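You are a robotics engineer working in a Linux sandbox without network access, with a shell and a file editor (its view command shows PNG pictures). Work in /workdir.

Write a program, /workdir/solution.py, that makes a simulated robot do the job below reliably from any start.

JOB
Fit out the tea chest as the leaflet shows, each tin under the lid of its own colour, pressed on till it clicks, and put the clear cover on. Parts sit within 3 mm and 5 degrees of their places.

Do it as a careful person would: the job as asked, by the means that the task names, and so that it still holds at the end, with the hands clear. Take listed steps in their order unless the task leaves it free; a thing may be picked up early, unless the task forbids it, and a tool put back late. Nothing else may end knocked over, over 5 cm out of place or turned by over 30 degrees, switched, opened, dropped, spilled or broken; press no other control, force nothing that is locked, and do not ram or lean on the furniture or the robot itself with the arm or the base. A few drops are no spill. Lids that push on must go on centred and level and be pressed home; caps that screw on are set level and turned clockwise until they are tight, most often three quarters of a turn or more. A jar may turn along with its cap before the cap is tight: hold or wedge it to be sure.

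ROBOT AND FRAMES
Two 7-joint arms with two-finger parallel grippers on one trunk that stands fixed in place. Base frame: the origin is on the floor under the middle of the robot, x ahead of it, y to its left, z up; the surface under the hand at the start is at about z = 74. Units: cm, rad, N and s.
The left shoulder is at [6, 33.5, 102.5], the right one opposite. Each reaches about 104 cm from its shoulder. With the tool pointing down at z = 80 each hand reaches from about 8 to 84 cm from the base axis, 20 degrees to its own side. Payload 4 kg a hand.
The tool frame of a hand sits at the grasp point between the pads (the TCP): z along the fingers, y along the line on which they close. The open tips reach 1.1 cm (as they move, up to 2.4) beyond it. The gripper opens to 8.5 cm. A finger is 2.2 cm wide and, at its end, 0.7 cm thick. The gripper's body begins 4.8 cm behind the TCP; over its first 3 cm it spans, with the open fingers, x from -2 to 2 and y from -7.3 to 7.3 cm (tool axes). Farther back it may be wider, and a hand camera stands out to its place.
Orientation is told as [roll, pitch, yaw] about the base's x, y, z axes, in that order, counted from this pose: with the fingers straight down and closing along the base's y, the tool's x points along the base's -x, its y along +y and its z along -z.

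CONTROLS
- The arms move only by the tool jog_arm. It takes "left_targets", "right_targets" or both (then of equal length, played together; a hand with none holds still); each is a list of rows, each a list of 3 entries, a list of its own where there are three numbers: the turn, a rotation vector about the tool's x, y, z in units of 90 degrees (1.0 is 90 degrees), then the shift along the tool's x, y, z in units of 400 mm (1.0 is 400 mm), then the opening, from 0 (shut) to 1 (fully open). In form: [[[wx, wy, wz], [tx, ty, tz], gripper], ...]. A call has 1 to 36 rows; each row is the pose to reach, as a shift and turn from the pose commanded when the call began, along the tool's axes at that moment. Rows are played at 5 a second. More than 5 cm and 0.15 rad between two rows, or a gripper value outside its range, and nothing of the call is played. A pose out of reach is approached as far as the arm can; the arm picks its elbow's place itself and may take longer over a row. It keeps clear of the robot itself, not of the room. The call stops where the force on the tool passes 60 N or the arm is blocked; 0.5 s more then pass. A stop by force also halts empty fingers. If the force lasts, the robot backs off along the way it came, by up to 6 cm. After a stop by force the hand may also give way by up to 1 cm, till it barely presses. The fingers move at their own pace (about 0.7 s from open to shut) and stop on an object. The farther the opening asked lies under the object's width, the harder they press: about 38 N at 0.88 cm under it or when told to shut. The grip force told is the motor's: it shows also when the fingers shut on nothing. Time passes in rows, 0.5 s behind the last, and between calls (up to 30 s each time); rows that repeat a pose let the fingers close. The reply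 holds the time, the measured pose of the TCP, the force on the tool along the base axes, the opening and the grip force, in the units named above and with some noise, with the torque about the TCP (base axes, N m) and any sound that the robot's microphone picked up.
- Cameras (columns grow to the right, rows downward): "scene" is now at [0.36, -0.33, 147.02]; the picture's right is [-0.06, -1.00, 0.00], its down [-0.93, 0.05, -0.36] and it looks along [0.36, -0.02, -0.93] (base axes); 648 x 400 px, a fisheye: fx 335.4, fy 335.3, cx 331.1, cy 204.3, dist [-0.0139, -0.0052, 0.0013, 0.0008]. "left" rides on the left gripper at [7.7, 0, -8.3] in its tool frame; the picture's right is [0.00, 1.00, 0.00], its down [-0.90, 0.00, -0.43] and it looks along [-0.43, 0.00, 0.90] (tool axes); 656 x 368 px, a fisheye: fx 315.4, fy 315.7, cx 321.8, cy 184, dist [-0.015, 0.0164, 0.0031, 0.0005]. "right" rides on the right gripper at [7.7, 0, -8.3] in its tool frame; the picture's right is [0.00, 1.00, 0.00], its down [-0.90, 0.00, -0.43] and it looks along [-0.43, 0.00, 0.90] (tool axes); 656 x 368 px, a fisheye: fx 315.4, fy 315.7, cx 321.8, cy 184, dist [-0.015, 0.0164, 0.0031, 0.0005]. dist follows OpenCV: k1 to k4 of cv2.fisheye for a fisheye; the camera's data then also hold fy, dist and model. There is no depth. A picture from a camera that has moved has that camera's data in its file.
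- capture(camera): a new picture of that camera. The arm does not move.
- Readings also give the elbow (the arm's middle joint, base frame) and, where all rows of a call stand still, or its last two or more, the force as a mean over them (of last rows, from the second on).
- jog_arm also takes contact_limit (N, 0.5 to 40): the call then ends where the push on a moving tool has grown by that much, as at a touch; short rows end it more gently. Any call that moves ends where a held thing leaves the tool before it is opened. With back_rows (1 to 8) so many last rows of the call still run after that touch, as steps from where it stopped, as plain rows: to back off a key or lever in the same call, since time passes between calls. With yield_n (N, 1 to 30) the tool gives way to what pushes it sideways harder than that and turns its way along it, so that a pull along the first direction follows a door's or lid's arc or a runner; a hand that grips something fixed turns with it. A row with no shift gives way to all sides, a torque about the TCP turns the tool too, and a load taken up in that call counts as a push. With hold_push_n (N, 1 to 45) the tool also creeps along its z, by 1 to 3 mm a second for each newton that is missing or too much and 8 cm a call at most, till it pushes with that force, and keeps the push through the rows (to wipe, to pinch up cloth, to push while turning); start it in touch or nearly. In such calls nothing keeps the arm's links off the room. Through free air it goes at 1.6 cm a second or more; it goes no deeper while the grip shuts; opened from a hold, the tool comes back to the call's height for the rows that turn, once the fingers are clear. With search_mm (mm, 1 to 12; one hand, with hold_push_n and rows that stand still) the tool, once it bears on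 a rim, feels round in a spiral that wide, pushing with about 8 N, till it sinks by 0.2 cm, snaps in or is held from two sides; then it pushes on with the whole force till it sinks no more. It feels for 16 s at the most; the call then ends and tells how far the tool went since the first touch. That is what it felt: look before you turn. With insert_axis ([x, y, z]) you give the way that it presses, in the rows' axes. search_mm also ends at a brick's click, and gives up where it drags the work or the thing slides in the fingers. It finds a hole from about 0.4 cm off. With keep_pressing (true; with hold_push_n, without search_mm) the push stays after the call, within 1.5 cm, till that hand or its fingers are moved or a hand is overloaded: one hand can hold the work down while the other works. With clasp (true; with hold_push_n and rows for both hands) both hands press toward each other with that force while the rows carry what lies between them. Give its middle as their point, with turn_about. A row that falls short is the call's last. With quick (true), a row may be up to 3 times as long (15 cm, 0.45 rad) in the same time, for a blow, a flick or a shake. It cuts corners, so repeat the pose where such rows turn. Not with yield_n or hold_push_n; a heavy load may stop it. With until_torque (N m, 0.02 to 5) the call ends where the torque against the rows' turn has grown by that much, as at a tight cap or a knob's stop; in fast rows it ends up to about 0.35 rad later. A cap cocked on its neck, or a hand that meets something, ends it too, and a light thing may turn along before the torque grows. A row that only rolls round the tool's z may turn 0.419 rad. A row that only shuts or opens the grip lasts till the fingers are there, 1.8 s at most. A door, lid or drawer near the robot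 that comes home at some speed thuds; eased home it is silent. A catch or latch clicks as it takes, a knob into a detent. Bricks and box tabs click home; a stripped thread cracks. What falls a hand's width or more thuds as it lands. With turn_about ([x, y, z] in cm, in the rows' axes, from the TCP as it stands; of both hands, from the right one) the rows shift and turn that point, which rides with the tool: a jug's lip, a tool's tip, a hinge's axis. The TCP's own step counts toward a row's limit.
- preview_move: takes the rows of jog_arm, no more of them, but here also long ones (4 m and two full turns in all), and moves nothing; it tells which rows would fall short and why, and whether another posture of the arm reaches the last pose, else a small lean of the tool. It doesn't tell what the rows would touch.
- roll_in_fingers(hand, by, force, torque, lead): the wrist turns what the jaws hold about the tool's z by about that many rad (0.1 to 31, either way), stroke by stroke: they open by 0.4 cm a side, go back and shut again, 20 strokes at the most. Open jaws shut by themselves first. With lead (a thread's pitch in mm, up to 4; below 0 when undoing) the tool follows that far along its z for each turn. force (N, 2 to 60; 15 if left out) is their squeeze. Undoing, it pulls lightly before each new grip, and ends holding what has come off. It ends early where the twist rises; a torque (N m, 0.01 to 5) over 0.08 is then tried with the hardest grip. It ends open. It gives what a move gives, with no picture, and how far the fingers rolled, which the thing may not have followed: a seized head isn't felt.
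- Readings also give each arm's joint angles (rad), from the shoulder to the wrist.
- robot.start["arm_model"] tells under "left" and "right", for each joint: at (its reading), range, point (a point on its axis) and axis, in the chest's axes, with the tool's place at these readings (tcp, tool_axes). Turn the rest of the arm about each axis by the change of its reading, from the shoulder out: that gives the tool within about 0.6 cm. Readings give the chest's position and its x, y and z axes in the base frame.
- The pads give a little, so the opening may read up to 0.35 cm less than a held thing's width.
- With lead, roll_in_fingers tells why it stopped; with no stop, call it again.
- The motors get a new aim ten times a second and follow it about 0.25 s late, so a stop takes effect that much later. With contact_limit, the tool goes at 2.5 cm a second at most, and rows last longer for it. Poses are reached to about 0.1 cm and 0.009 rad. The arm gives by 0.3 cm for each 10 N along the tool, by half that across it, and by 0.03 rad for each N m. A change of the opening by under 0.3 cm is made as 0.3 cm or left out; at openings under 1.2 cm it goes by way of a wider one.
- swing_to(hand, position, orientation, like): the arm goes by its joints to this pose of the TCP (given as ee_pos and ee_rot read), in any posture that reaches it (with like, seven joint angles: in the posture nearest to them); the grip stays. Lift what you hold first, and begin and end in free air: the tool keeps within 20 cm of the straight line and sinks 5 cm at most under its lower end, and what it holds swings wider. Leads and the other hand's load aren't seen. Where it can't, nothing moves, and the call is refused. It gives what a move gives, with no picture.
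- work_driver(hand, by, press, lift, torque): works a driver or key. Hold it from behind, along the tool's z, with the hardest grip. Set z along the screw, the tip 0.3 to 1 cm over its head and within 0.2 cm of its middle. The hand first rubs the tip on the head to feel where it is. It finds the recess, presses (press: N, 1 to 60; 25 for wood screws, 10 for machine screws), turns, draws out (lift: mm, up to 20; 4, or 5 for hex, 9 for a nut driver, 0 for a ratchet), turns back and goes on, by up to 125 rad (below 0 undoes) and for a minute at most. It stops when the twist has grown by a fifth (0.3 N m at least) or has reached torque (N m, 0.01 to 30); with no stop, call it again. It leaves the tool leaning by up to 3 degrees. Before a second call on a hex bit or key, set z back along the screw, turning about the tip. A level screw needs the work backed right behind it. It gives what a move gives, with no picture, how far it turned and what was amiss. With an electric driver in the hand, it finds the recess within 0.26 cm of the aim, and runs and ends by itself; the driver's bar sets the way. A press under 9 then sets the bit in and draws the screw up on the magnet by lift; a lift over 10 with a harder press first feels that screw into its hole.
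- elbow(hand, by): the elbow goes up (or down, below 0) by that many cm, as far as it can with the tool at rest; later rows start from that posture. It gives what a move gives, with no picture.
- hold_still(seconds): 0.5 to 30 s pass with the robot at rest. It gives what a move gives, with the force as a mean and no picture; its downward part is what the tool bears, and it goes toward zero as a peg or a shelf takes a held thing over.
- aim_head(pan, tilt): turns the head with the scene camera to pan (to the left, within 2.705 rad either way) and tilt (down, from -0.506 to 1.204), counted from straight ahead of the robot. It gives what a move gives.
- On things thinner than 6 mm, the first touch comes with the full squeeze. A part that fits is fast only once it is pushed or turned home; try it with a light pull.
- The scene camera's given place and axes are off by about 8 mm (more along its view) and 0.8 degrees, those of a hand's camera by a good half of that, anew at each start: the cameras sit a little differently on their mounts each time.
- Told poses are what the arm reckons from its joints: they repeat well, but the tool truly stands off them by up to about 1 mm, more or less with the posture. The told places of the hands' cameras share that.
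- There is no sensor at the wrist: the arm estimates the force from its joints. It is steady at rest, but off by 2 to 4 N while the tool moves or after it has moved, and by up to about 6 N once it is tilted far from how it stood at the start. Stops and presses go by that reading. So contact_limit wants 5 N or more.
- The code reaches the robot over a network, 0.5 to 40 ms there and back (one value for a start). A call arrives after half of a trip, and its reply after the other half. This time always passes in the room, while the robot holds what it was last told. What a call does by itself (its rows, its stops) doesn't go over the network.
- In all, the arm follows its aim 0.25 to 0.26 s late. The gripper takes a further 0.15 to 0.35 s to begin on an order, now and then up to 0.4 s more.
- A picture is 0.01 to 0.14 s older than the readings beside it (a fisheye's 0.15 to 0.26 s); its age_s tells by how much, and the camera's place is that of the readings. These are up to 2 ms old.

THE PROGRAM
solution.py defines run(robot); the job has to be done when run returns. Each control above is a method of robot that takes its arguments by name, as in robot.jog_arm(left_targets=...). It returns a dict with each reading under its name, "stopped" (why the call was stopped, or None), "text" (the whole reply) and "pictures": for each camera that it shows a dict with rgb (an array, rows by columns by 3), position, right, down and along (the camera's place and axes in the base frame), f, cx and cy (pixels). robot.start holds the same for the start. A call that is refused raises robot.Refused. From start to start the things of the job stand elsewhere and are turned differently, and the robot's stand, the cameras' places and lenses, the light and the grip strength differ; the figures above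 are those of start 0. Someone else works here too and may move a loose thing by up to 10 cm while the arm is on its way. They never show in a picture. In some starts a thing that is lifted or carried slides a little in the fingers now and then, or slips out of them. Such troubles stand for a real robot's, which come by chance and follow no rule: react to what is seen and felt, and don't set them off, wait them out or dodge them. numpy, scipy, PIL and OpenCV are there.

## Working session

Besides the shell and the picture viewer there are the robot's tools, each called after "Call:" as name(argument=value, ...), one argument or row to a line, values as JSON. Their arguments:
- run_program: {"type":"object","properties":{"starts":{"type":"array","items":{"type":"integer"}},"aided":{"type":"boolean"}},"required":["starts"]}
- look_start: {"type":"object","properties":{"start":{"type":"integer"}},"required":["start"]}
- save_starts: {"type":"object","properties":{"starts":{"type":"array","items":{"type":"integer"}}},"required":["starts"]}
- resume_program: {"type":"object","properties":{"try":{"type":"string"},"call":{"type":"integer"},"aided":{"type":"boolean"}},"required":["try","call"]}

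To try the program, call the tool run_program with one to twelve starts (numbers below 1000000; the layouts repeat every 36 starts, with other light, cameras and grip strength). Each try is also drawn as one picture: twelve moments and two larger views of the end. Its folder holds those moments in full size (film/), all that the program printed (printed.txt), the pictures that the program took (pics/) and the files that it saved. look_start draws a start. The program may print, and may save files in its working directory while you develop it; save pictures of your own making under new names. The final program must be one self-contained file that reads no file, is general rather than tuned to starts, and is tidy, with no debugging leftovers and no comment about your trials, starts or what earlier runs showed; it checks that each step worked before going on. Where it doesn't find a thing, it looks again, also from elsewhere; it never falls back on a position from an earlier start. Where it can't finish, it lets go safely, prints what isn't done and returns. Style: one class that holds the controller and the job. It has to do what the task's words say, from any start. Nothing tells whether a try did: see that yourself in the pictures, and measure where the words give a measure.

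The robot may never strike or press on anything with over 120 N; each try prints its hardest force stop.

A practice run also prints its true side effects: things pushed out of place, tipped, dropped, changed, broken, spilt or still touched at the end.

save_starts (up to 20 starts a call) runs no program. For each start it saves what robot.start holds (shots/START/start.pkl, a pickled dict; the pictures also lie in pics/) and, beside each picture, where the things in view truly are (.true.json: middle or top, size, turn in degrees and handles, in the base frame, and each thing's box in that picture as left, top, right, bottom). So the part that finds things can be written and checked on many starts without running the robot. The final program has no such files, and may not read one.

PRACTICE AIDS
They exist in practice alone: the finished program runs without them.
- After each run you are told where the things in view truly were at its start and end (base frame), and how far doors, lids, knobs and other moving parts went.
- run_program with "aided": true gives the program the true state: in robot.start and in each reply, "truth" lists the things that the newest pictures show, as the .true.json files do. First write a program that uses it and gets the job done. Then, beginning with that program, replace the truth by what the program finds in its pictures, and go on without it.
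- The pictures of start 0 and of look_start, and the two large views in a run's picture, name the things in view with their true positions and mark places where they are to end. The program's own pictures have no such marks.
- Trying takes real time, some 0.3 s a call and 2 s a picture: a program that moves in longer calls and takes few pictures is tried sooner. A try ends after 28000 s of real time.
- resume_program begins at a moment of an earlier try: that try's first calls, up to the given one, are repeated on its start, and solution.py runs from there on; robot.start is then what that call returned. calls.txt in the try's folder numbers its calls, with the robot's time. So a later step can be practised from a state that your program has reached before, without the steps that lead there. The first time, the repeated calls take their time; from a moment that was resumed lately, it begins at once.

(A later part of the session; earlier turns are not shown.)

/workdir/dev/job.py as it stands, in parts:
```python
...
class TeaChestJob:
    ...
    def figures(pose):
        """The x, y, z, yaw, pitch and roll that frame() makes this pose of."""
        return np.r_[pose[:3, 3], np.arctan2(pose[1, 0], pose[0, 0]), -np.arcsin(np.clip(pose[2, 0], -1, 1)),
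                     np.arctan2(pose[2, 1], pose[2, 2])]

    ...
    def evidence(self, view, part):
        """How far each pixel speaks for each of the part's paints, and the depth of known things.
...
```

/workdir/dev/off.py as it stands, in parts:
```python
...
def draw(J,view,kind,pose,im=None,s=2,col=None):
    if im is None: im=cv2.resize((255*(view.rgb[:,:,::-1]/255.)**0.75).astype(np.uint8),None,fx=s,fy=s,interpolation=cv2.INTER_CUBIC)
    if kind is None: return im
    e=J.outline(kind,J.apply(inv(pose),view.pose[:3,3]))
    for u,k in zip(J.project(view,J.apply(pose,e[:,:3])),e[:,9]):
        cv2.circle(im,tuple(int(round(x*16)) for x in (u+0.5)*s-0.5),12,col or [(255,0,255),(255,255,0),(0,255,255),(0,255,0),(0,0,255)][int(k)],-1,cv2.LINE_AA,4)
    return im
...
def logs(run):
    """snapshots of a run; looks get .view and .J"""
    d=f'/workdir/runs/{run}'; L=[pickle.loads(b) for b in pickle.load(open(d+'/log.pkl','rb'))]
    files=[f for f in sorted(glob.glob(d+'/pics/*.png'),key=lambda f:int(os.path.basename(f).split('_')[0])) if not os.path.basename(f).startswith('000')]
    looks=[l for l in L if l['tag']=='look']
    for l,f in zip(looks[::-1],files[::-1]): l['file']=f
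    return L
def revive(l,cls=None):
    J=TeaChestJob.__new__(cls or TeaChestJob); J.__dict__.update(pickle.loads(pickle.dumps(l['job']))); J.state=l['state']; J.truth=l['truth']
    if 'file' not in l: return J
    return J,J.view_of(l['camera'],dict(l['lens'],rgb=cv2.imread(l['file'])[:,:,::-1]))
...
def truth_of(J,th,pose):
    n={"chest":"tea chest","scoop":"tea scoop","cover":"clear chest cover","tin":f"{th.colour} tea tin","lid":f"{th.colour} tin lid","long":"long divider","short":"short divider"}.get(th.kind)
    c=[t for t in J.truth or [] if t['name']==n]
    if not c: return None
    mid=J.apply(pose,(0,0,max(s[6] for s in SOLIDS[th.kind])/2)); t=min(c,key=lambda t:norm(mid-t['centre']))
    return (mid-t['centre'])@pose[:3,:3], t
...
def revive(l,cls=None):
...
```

```bash
cd /workdir/dev; cat > t30.py <<'P'
from off import *
run,n=sys.argv[1],int(sys.argv[2])
S=[l for l in logs(run) if l['tag']=='look' and l['who']=='survey' and l['n']<=n][-4:]
vs=[revive(l)[1] for l in S]; J=revive(S[-1])[0]; part=J.parts[S[-1]['job']['dropped'][1]]
print('rack',J.figures(J.rack.pose), truth_of(J,part,part.pose)[1] if truth_of(J,part,part.pose) else None)
ims=[]
for v in vs:
    m,d=J.evidence(v,part); ims.append(draw(J,v,None,None,s=1)); ims.append((np.dstack([(-m[...,0]/0.4)*0.3,m[...,-1],m[...,0]]).clip(0,1)*255).astype(np.uint8))
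im=np.vstack([np.hstack(ims[i:i+2]) for i in (0,2,4,6)]); cv2.imwrite('/tmp/a.png',cv2.resize(im,None,fx=.8,fy=.8,interpolation=cv2.INTER_AREA))
P
python3 t30.py 024_start41 89
```

```text
rack [79.53 31.99 74.    1.57 -0.    0.  ] {'name': 'long divider', 'centre': [75.0, 32.0, 77.5], 'size': [20.6, 0.5, 3.4], 'yaw': -90.0, 'tilt': 0, 'foot_top_z': [75.8, 79.2]}
```

View /tmp/a.png

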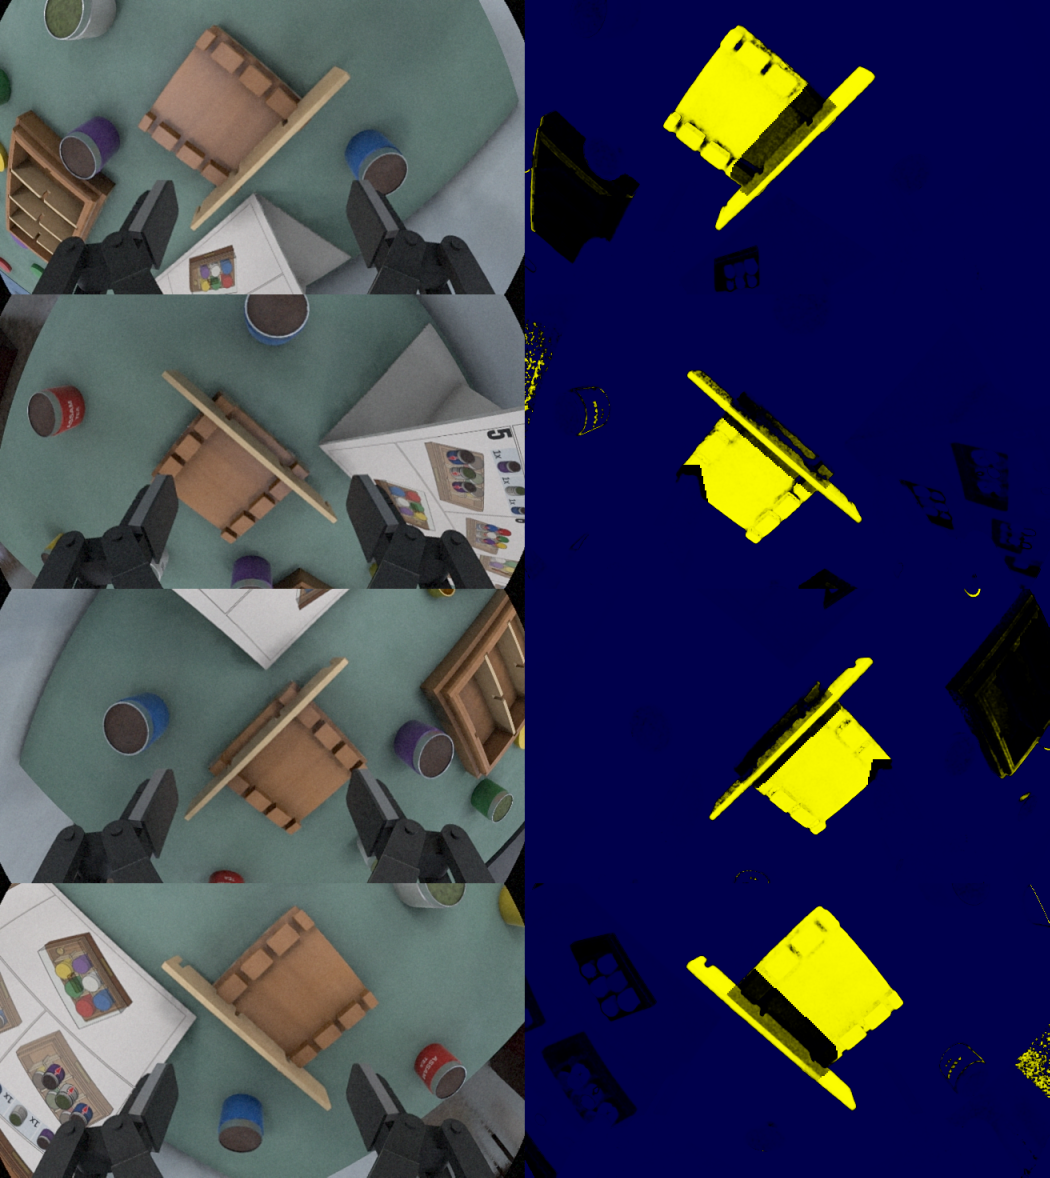

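```bash
cd /workdir && wc -l dev/job.py && sed -n 1,420p dev/job.py
```

```text
1699 dev/job.py
"""Fit out the tea chest as its leaflet shows: dividers, tins, lids, scoop, cover.

Lengths are in cm, angles in rad. A pose is a 4x4 matrix. A part's frame has its origin in the
middle of its underside, z up. The chest's x points to the scoop's bay and its y to the back row.
"""
import itertools
import re
from types import SimpleNamespace

import cv2
import numpy as np
from scipy.ndimage import gaussian_filter1d
from scipy.spatial.transform import Rotation

PI = np.pi
UP = np.array([0.0, 0.0, 1.0])
CIRCLE = np.arange(24) * PI / 12
inv = np.linalg.inv
norm = np.linalg.norm

# The robot.
SIDE = {"left": 1, "right": -1}
TOOL_DOWN = np.diag([-1.0, 1.0, -1.0, 1.0])
SHOULDER = np.array([6.0, 33.3, 102.5])
UPPER_ARM, FOREARM, WRIST_LENGTH = 42.1, 31.4, 30.95
REACH_MIN, REACH_MAX, STEEPEST = 25.5, 72.3, 1.42
CAMERA_PLACE, CAMERA_TILT = (7.7, 0.0, -8.25), 0.445
TABLE = 74.0
TABLE_MIDDLE, TABLE_HALF = np.array([57.5, 0, TABLE]), (42.5, 65)
CLEAR, FAR = TABLE + 8.0, 200.0
ELBOW_UP = [0.0, 0.3, 0.0, 1.5, 0.0, 1.4, 0.0]

# The kit, as the leaflet shows it.
FLOOR, LEDGE, RIM = 0.75, 2.72, 4.2
BASE_HALF, LIP_HALF, INSIDE_HALF = (13.65, 8.05), (12.75, 7.13), (11.84, 6.24)
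SLOTS = (-5.6, 0.9, 7.4)
LONG_PLACE, SCOOP_PLACE = -1.85, 10.15
CELLS = {"red": (-8.85, 3.25), "green": (-2.35, 3.25), "yellow": (4.15, 3.25),
         "blue": (-8.85, -3.25), "white": (-2.35, -3.25), "purple": (4.15, -3.25)}
HALF_LENGTH = {"short": 6.55, "long": 10.3}
RACK_ROWS, RACK_FLOOR = (-4.5, -1.5, 1.5, 4.5), 1.8
LID_SEAT = 4.1
SCOOP_TILT, BOWL_PLAY = 0.29, 0.42

# Solids of a thing: middle x, y, half length, half width, corner radius, bottom, top.
SOLIDS = {
    "short": [(0, 0, 6.55, 0.25, 0, 0, 3.4)],
    "long": [(0, 0, 10.3, 0.25, 0, 0, 3.4)],
    "tin": [(0, 0, 0, 0, 2.6, 0, 4.1), (0, 0, 0, 0, 2.45, 4.1, 5.2)],
    "lid": [(0, 0, 0, 0, 2.75, 0, 1.3)],
    "scoop": [(-1.4, 0, 3.6, 0.6, 0, 0, 1.6), (3.55, 0, 0, 0, 1.35, 0, 2.2)],
    "cover": [(0, 0, 3.0, 0.7, 0, 4.5, 6.0), (0, 0, 13.45, 7.85, 0, 0, 4.5)],
    "rack": [(0, 0, 5.8, 6.2, 0, 0, 1.8), (-4.9, 0, 0.8, 5.7, 0, 1.8, 2.8),
             (4.9, 0, 0.8, 5.7, 0, 1.8, 2.8)],
    "leaflet": [(0, 8.5 + d / 2, 21, 8.5 - d / 2, 0, 0, 1.75 * (d + 1)) for d in range(15)],
    "chest": [(0, 0, *BASE_HALF, 0, 0, FLOOR)] + [
        wall for (a, b), top in ((BASE_HALF, LEDGE), (LIP_HALF, RIM)) for s in (-1, 1) for wall in (
            (s * (a + INSIDE_HALF[0]) / 2, 0, (a - INSIDE_HALF[0]) / 2, b, 0, 0, top),
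            (0, s * (b + INSIDE_HALF[1]) / 2, a, (b - INSIDE_HALF[1]) / 2, 0, 0, top))],
}
HAND_BODY = [(0, 0, 2, 7.3, 0, -7.8, -4.8), (0, 0, 0, 0, 4.5, -24, -7.8), (8.25, 0, 2.25, 5, 0, -12, -6)]
ROUND = ("tin", "lid")
# Narrow gaps that tell which way round a thing is: a point in each, and the direction across it.
GAPS = {
    "chest": [(x, y, RIM, 1, 0, 0) for x in SLOTS for y in (-6.4, 6.4)] + [(-12.0, 0, RIM, 0, 1, 0)],
    "short": [(0, 0, z, 1, 0, 0) for z in (2.3, 2.7, 3.1)],
    "long": [(x - LONG_PLACE, 0, z, 1, 0, 0) for x in SLOTS for z in (0.3, 0.7, 1.1)],
}
# Width between the pads when held, the extra opening on the way in, and how deep a part goes in.
WIDTH = {"short": 0.5, "long": 0.5, "tin": 4.9, "lid": 5.5, "scoop": 1.2, "cover": 1.4}
GAP = {"short": 1.4, "long": 1.4, "tin": 2.0, "lid": 1.6, "scoop": 1.8, "cover": 2.0}
DEPTH = {"short": 3.45, "long": 3.45, "tin": 3.45, "lid": 1.1, "scoop": 3.45, "cover": 3.5}
# The heights above its place at which a divider enters slots, and above which a part counts as jammed.
ENTRIES = {"short": (3.45,), "long": (3.45, 1.7)}
JAMMED = {"short": 1.1, "long": 1.1, "tin": 0.7, "lid": 0.7, "scoop": 0.3, "cover": 0.3}
# Where to seek a part in the chest that is not at its place, and the share of edges that a thing must show.
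STRAYS = {"scoop": [(x, y) for y in (0, 0.5, 1) for x in (0, -0.5, 0.5, -1, 1)],
          **{kind: [(0, 0), (0.3, 0), (-0.3, 0), (0, 0.3), (0, -0.3)] for kind in ROUND}}
SEEN = 0.42
# The cost above which a pinch is not worth trying.
HOPELESS = 16

# Colours in log units from the table's: red less green, blue less green, darkest, brightest.
COLOURS = [
    ("table", 0, 0, -0.7, 0.3), ("table", 0.09, 0.05, -0.1, 0.3),
    ("red", 1.3, 0.05, -1.0, 0), ("green", -0.42, -0.42, -1.0, 0),
    ("yellow", 0.4, -1.05, -0.5, 0.45), ("blue", -0.35, 0.62, -0.9, 0),
    ("purple", 0.56, 0.75, -0.8, 0.1), ("white", 0.25, 0.06, 0, 0.9),
    ("wood", 0.62, -0.32, -1.2, 0.1), ("wood", 0.78, -0.6, -1.7, -0.6),
    ("pale", 0.4, -0.22, -0.15, 0.7), ("tea", 0.43, 0.01, -0.85, -0.5),
    ("tea", 0.13, -0.31, -0.55, -0.25), ("brass", 0.2, -0.75, -1.1, -0.5),
    ("brass", 0.7, -1.35, -1.4, -0.3), ("dark", 0.13, 0.09, -2.5, -0.9),
]
# Kinds of edge, told by what falls from its inner to its outer side.
REDNESS, BRIGHTNESS, DARKNESS, HUE, ANY = range(5)


class TeaChestJob:
    """Sees, plans and moves; holds all that is known of the things on the table."""

    def __init__(self, robot):
        self.robot = robot
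        self.state = dict(robot.start)
        self.opening = {hand: 8.5 for hand in SIDE}
        self.held = {hand: None for hand in SIDE}
        self.searches = 0
        self.clicked = False
        mount = np.eye(4)
        mount[:3, :3] = Rotation.from_euler("zy", [PI / 2, -CAMERA_TILT]).as_matrix()
        mount[:3, 3] = CAMERA_PLACE
        self.mount = {hand: mount for hand in SIDE}
        self.chest, self.rack, self.leaflet = (self.thing(k) for k in ("chest", "rack", "leaflet"))
        self.dividers = [self.thing("short", home=(x, 0, FLOOR, PI / 2)) for x in SLOTS]
        self.dividers.append(self.thing("long", home=(LONG_PLACE, 0, FLOOR)))
        self.tins = {c: self.thing("tin", c, (*at, FLOOR)) for c, at in CELLS.items()}
        self.lids = {c: self.thing("lid", c, (*at, FLOOR + LID_SEAT)) for c, at in CELLS.items()}
        self.scoop = self.thing("scoop", home=(SCOOP_PLACE, 0, FLOOR, PI / 2))
        self.cover = self.thing("cover", home=(0, 0, LEDGE))
        self.parts = [*self.dividers, *self.tins.values(), *self.lids.values(),
                      self.scoop, self.cover]

    def thing(self, kind, colour=None, home=()):
        """A part's stage is ready (it stands upright), astray (it may lie anyhow), placed or done."""
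        name = f"{kind} divider" if kind in HALF_LENGTH else f"{colour} {kind}" if colour else kind
        return SimpleNamespace(kind=kind, colour=colour, name=name, home=self.frame(*home), pose=None,
                               stage="ready", racked=kind in HALF_LENGTH, hand=None, grasp=None,
                               grip=None, fast=False, doubt=None, jams=0, missed=[])

    # ---------------------------------------------------------------- geometry

    @staticmethod
    def frame(x=0.0, y=0.0, z=0.0, yaw=0.0, pitch=0.0, roll=0.0):
        pose = np.eye(4)
        pose[:3, :3] = Rotation.from_euler("xyz", [roll, pitch, yaw]).as_matrix()
        pose[:3, 3] = x, y, z
        return pose

    @staticmethod
    def figures(pose):
        """The x, y, z, yaw, pitch and roll that frame() makes this pose of."""
        return np.r_[pose[:3, 3], np.arctan2(pose[1, 0], pose[0, 0]), -np.arcsin(np.clip(pose[2, 0], -1, 1)),
                     np.arctan2(pose[2, 1], pose[2, 2])]

    @staticmethod
    def apply(pose, points):
        return np.asarray(points, float) @ pose[:3, :3].T + pose[:3, 3]

    def turned(self, pose, point, *angles):
        """The pose, turned about a point of its own by this yaw, pitch and roll."""
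        return pose @ self.frame(*point, *angles) @ self.frame(*-np.asarray(point, float))

    def raised(self, pose, by):
        return self.frame(z=by) @ pose

    @staticmethod
    def tip(width):
        """How far the fingertips reach beyond the TCP at this opening."""
        return np.sqrt(5.71 ** 2 - (width / 2 - 0.55) ** 2) - 3.26

    def hand_solids(self, width):
        """The fingers and their links, in the tool's frame."""
        tip, half = self.tip(width), width / 2
        return [solid for s in (-1, 1) for solid in (
            (0, s * (half + 0.35), 1.25, 0.45, 0, tip - 4, tip + 0.1),
            (0, s * (half + 1.0), 0.9, 0.45, 0, tip - 4, tip - 0.9),
            (0, s * (half + 2.2), 2.1, 2.3, 0, -8, tip - 3.3))]

    def hand_points(self, width):
        """Outer points of the hand and its camera, in the tool's frame."""
        tip, half = self.tip(width), width / 2
        fingers = [(x, s * (half + y), tip - back) for x in np.linspace(-1.1, 1.1, 5) for s in (-1, 1)
                   for back, thick in ((0, 0.7), (0.6, 0.9), (1.2, 1.3), (2.1, 1.7), (3, 2.2))
                   for y in (0, thick)]
        rows = [(0, 2, half + 3.3, tip - 4.2), (0, 2, 7.3, -4.8), (0, 2, 7.3, -7.8),
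                *((0, 4.5, 4.5, z) for z in (-9, -12.5, -16, -20)),
                *((8.25, 2.25, 5, z) for z in (-6, -9, -12))]
        body = [(x + i * a, j * b, z) for x, a, b, z in rows for i in (-1, 0, 1) for j in (-1, 0, 1)
                if j or z < -4.5]
        return np.array(fingers + body)

    @staticmethod
    def skin(solids, spacing):
        """Points spread over the faces of solids: place, outward normal, area, number of the solid."""
        def steps(half):
            count = int(np.ceil(2 * half / spacing))
            return ((np.arange(count) + 0.5) * 2 / count - 1) * half, 2 * half / count

        rows = []
        for number, (x, y, a, b, radius, low, high) in enumerate(solids):
            middle, size = np.array([x, y, (low + high) / 2]), (a + radius, b + radius, (high - low) / 2)
            for axis in (2,) if radius else (0, 1, 2):
                (us, du), (vs, dv) = steps(size[axis - 2]), steps(size[axis - 1])
                normal, first, second = np.roll(np.eye(3), -axis, 0)
                rows += [(*(middle + s * size[axis] * normal + u * first + v * second), *(s * normal),
                          du * dv, number) for s in (-1, 1) for u in us for v in vs
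                         if not radius or np.hypot(u, v) < radius]
            if radius:
                (arcs, du), (zs, dv) = steps(PI * radius), steps(size[2])
                normals = [np.array([np.cos(t), np.sin(t), 0]) for t in arcs / radius]
                rows += [(*(middle + radius * n + z * UP), *n, du * dv, number) for n in normals for z in zs]
        return np.array(rows)

    @staticmethod
    def opaque(thing):
        """The solids of a thing that show in a picture; of the cover that is only the handle."""
        return SOLIDS[thing.kind][:1] if thing.kind == "cover" else SOLIDS[thing.kind]

    def middle(self, thing):
        """The middle of what shows of a thing, in its own frame."""
        return np.array([0, 0, (self.opaque(thing)[0][5] + self.opaque(thing)[-1][6]) / 2])

    def known(self, but):
        """All other things whose place is known."""
        things = self.chest, self.rack, self.leaflet, *self.parts
        return [thing for thing in things if thing.pose is not None and thing is not but]

    def scenery(self, but):
        return [(thing.pose, SOLIDS[thing.kind]) for thing in self.known(but)]

    def clearance(self, points, scenery):
        """Each point's distance from the nearest solid."""
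        least = np.full(points.shape[:-1], 99.0)
        for pose, solids in scenery:
            p = self.apply(inv(pose), points)
            for x, y, a, b, radius, low, high in solids:
                d = np.abs(p[..., :2] - (x, y)) - (a, b)
                side = norm(np.maximum(d, 0), axis=-1) + np.minimum(d.max(-1), 0) - radius
                over = np.maximum(p[..., 2] - high, low - p[..., 2])
                outside = np.hypot(np.maximum(side, 0), np.maximum(over, 0))
                least = np.minimum(least, outside + np.minimum(np.maximum(side, over), 0))
        return least

    def sight(self, eye, points, scenery):
        """What share of the way from the eye to each point is free of solids."""
        free = np.ones(len(points))
        for pose, solids in scenery:
            back = inv(pose)
            origin = self.apply(back, eye)
            ray = self.apply(back, points) - origin
            ray[np.abs(ray) < 1e-9] = 1e-9
            for x, y, a, b, radius, low, high in solids:
                near = (np.array([x - a - radius, y - b - radius, low]) - origin) / ray
                far = (np.array([x + a + radius, y + b + radius, high]) - origin) / ray
                enter = np.maximum(np.minimum(near, far).max(1), 0)
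                leave = np.minimum(np.maximum(near, far).min(1), 1)
                if radius:
                    offset, flat = origin[:2] - (x, y), (ray[:, :2] ** 2).sum(1)
                    middle = -(ray[:, :2] @ offset) / flat
                    half = np.sqrt(np.maximum(middle ** 2 - (offset @ offset - radius ** 2) / flat, 0))
                    enter, leave = np.maximum(enter, middle - half), np.minimum(leave, middle + half)
                free = np.minimum(free, np.where((leave - enter) * norm(ray, axis=1) > 0.03, enter, 1))
        return free

    def hidden(self, eye, points, scenery):
        return self.sight(eye, points, scenery) < 1

    # ---------------------------------------------------------------- pictures

    def look(self, camera):
        """A new picture with what is needed to measure in it."""
        return self.view_of(camera, self.robot.capture(camera=camera)["pictures"][camera])

    def view_of(self, camera, picture):
        view = SimpleNamespace(camera=camera, lens=picture, rgb=picture["rgb"].astype(np.float32),
                               shares=None, fingers=[])
        if camera == "scene":
            view.pose = np.eye(4)
            view.pose[:3] = np.column_stack([picture[k] for k in ("right", "down", "along", "position")])
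        else:
            view.tool = self.tool(camera)
            view.pose = view.tool @ self.mount[camera]
            view.fingers = [(view.tool, self.hand_solids(self.state[camera + "_width"]))]
        return view

    def past_load(self, view):
        """The view, with what its hand holds counted among the things that hide others."""
        part = self.held[view.camera]
        view.fingers += [(view.tool @ part.grip, self.opaque(part))] if part else []
        return view

    @staticmethod
    def project(view, points, pose=None):
        pose = view.pose if pose is None else pose
        q = (points - pose[:3, 3]) @ pose[:3, :3]
        radius = np.hypot(q[..., 0], q[..., 1]) + 1e-9
        angle = np.arctan2(radius, q[..., 2])
        lens = view.lens
        scale = angle * np.polyval([*lens["dist"][::-1], 1], angle ** 2) / radius
        return np.stack([lens["cx"] + lens["f"] * scale * q[..., 0],
                         lens["cy"] + lens["fy"] * scale * q[..., 1]], -1)

    @staticmethod
    def inside(view, pixels, margin):
        height, width = view.rgb.shape[:2]
        offset = np.abs(pixels - (width / 2, height / 2))
        return ((offset < (width / 2 - margin, height / 2 - margin)).all(-1)
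                & (norm(offset, axis=-1) < 0.5 * width))

    @staticmethod
    def sample(image, pixels):
        flat = pixels.reshape(len(pixels), -1, 2).astype(np.float32)
        values = cv2.remap(image, flat[..., 0], flat[..., 1], cv2.INTER_CUBIC,
                           borderMode=cv2.BORDER_REPLICATE)
        return values.reshape(pixels.shape[:-1] + image.shape[2:])

    def colour_shares(self, view):
        """For each colour a picture of how well the pixels match it, balanced on the table."""
        if view.shares is None:
            log = np.log(cv2.GaussianBlur(view.rgb, (0, 0), 0.7) + 6)
            red, blue, light = log[..., 0] - log[..., 1], log[..., 2] - log[..., 1], log.mean(2)
            table = (-0.31, -0.04, np.log(95))
            for radius in (0.16, 0.1, 0.07):
                on = (np.hypot(red - table[0], 1.3 * (blue - table[1])) < radius) & (light > 3.8)
                if on.sum() > 1000:
                    table = [np.median(channel[on]) for channel in (red, blue, light)]
            red, blue, light = red - table[0], blue - table[1], light - table[2]
            likeness = {}
            for name, r, b, darkest, brightest in COLOURS:
                spread = 0.06 + 0.15 * np.hypot(r, b)
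                miss = ((red - r) ** 2 + (blue - b) ** 2) / spread ** 2
                miss += ((light - np.clip(light, darkest, brightest)) / 0.15) ** 2
                likeness[name] = np.maximum(likeness.get(name, 0), np.exp(-miss / 2))
            total = sum(likeness.values()) + 1e-3
            view.shares = {name: (v / total).astype(np.float32) for name, v in likeness.items()}
        return view.shares

    # ---------------------------------------------------------------- finding things by colour

    def marks(self, thing):
        """Groups of points on and round a thing, each with the colours to be seen there.

        The x axis of a round thing is taken to point at the camera.
        """
        def grid(xs, ys, zs):
            return np.array([(x, y, z) for x in xs for y in ys for z in zs], float)

        def ring(radius, z, span=PI, x=0.0, n=12):
            a = (np.arange(n) + 0.5) / n * 2 * span - span
            return np.column_stack([x + radius * np.cos(a), radius * np.sin(a), np.full(n, z)])

        def border(a, b, z, n=5):
            steps = np.linspace(-0.85, 0.85, n)
            return np.r_[grid(a * steps, (-b, b), [z]), grid((-a, a), b * steps, [z])]

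        if thing.kind == "tin":
            return [(np.r_[ring(1.9, 5.1), ring(0.8, 5.1, n=3)], ["tea"]),
                    (np.vstack([ring(2.6, z, 1.0, n=5) for z in (0.6, 2.0, 3.4)]), [thing.colour]),
                    (ring(3.5, 0, 1.6, n=8), ["table", "wood", "pale"])]
        if thing.kind == "lid":
            return [(np.r_[ring(2.3, 1.3), ring(1.0, 1.3, n=4)], [thing.colour]),
                    (ring(3.8, 0.6), ["table", "wood", "pale", "tea"])]
        if thing.kind == "scoop":
            return [(grid(np.linspace(-4.4, 1.2, 6), (-0.25, 0.25), [1.1]), ["wood"]),
                    (ring(0.8, 1.6, x=3.55, n=8), ["brass", "yellow"]),
                    (np.r_[grid((-4, -2, 0), (-1.9, 1.9), [0.8]), grid((-6.2, 6.4), [0], [0.9])],
                     ["table"])]
        if thing.kind == "cover":
            return [(grid(np.linspace(-2.5, 2.5, 6), (-0.3, 0.3), [5.4]), ["wood"]),
                    (border(4.3, 2.0, 5.2, 3), ["table", "white"]),
                    (grid((-4.3, 4.3), (-0.4, 0.4), [5.2]), ["table", "white"])]
        if thing.kind == "chest":
            return [(np.r_[border(12.3, 6.7, RIM, 7), border(13.0, 7.4, 1.0, 7)], ["wood"]),
                    (np.r_[border(15.2, 9.6, 0), border(14.4, 8.8, RIM)], ["table"])]
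        if thing.kind == "leaflet":
            across, slope = np.linspace(-19, 19, 9), np.linspace(0.8, 3, 3)
            return [(grid(across, [0.3], [0.5]), ["white"]), (grid(across, [-0.7], [0]), ["table"]),
                    (np.vstack([grid((-20.4, 20.4), [d], [1.73 * d]) for d in slope]), ["white"]),
                    (np.vstack([grid((-21.8, 21.8), [d], [1.73 * d]) for d in slope]), ["table"])]
        racked = [(HALF_LENGTH[d.kind], y) for d, y in zip(self.dividers, RACK_ROWS) if d.racked]
        return [(np.vstack([grid(np.array([-0.93, -0.6, -0.25, 0.25, 0.6, 0.93]) * half, [y], [5.1])
                            for half, y in racked]), ["pale"]),
                (grid((-9.5, -8, 8, 9.5), [RACK_ROWS[-1]], (3.9, 4.9)), ["pale"]),
                (border(5.0, 5.4, 1.2, 3), ["wood", "pale"]),
                (np.r_[grid((-8.2, 8.2), RACK_ROWS[:2], [3.5]), grid((-4, 0, 4), [-8.3], [1.5]),
                       grid((-11.6, 11.6), [RACK_ROWS[-1]], [4.2])], ["table"])]

    def match(self, view, marks, places, height):
        """How well the colours fit with the thing at each of these x, y and yaw: 0 to 1."""
        shares = self.colour_shares(view)
        turn = np.exp(1j * places[:, 2:])
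        score = np.ones(len(places))
        for points, names in marks:
            flat = places[:, :1] + 1j * places[:, 1:2] + turn * (points[:, 0] + 1j * points[:, 1])
            world = np.stack([flat.real, flat.imag, np.broadcast_to(points[:, 2] + height, flat.shape)], -1)
            pixels = self.project(view, world)
            seen = self.inside(view, pixels, 2)
            seen &= ~self.hidden(view.pose[:3, 3], world.reshape(-1, 3), view.fingers).reshape(seen.shape)
            values = np.clip(self.sample(sum(shares[n] for n in names), pixels), 0, 1)
            score *= (values * seen).sum(1) / np.maximum(seen.sum(1), 0.6 * len(points))
        return score ** (1 / len(marks))

    @staticmethod
    def spots(near, within, step):
        """A grid of x and y over the table; with `near`, over the part of it round that point."""
        axes = [np.arange(middle - half, middle + half, step) for middle, half in zip(TABLE_MIDDLE, TABLE_HALF)]
        spots = np.stack(np.meshgrid(*axes), -1).reshape(-1, 2)
        if near is None:
            return spots
        distance = np.abs(spots - near[:2]).max(1)
        return spots[distance < distance.min() + within]

    def search(self, view, thing, near=None, within=13.0, height=TABLE):
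        """The pose at which the thing's colours fit the picture best, and how well."""
        marks, eye = self.marks(thing), view.pose[:3, 3]
        is_round = thing.kind in ROUND
        step = 1.5 if thing.kind in ("chest", "leaflet") else 0.8
        spots = self.spots(near, within, step)
        yaws = np.arange(1 if is_round else 36) * PI / 18
        if thing.kind == "leaflet":
            yaws = np.linspace(-0.3, 0.3, 7) - PI / 2

        def rate(places, groups):
            if is_round:
                places[:, 2] = np.arctan2(eye[1] - places[:, 1], eye[0] - places[:, 0])
            return np.concatenate([self.match(view, groups, places[i:i + 20000], height)
                                   for i in range(0, len(places), 20000)])

        if thing.kind in ("rack", "scoop", "cover"):
            wooden = [(t.pose, SOLIDS[t.kind]) for t in (self.chest, self.rack, self.scoop)
                      if t.pose is not None and t is not thing]
```

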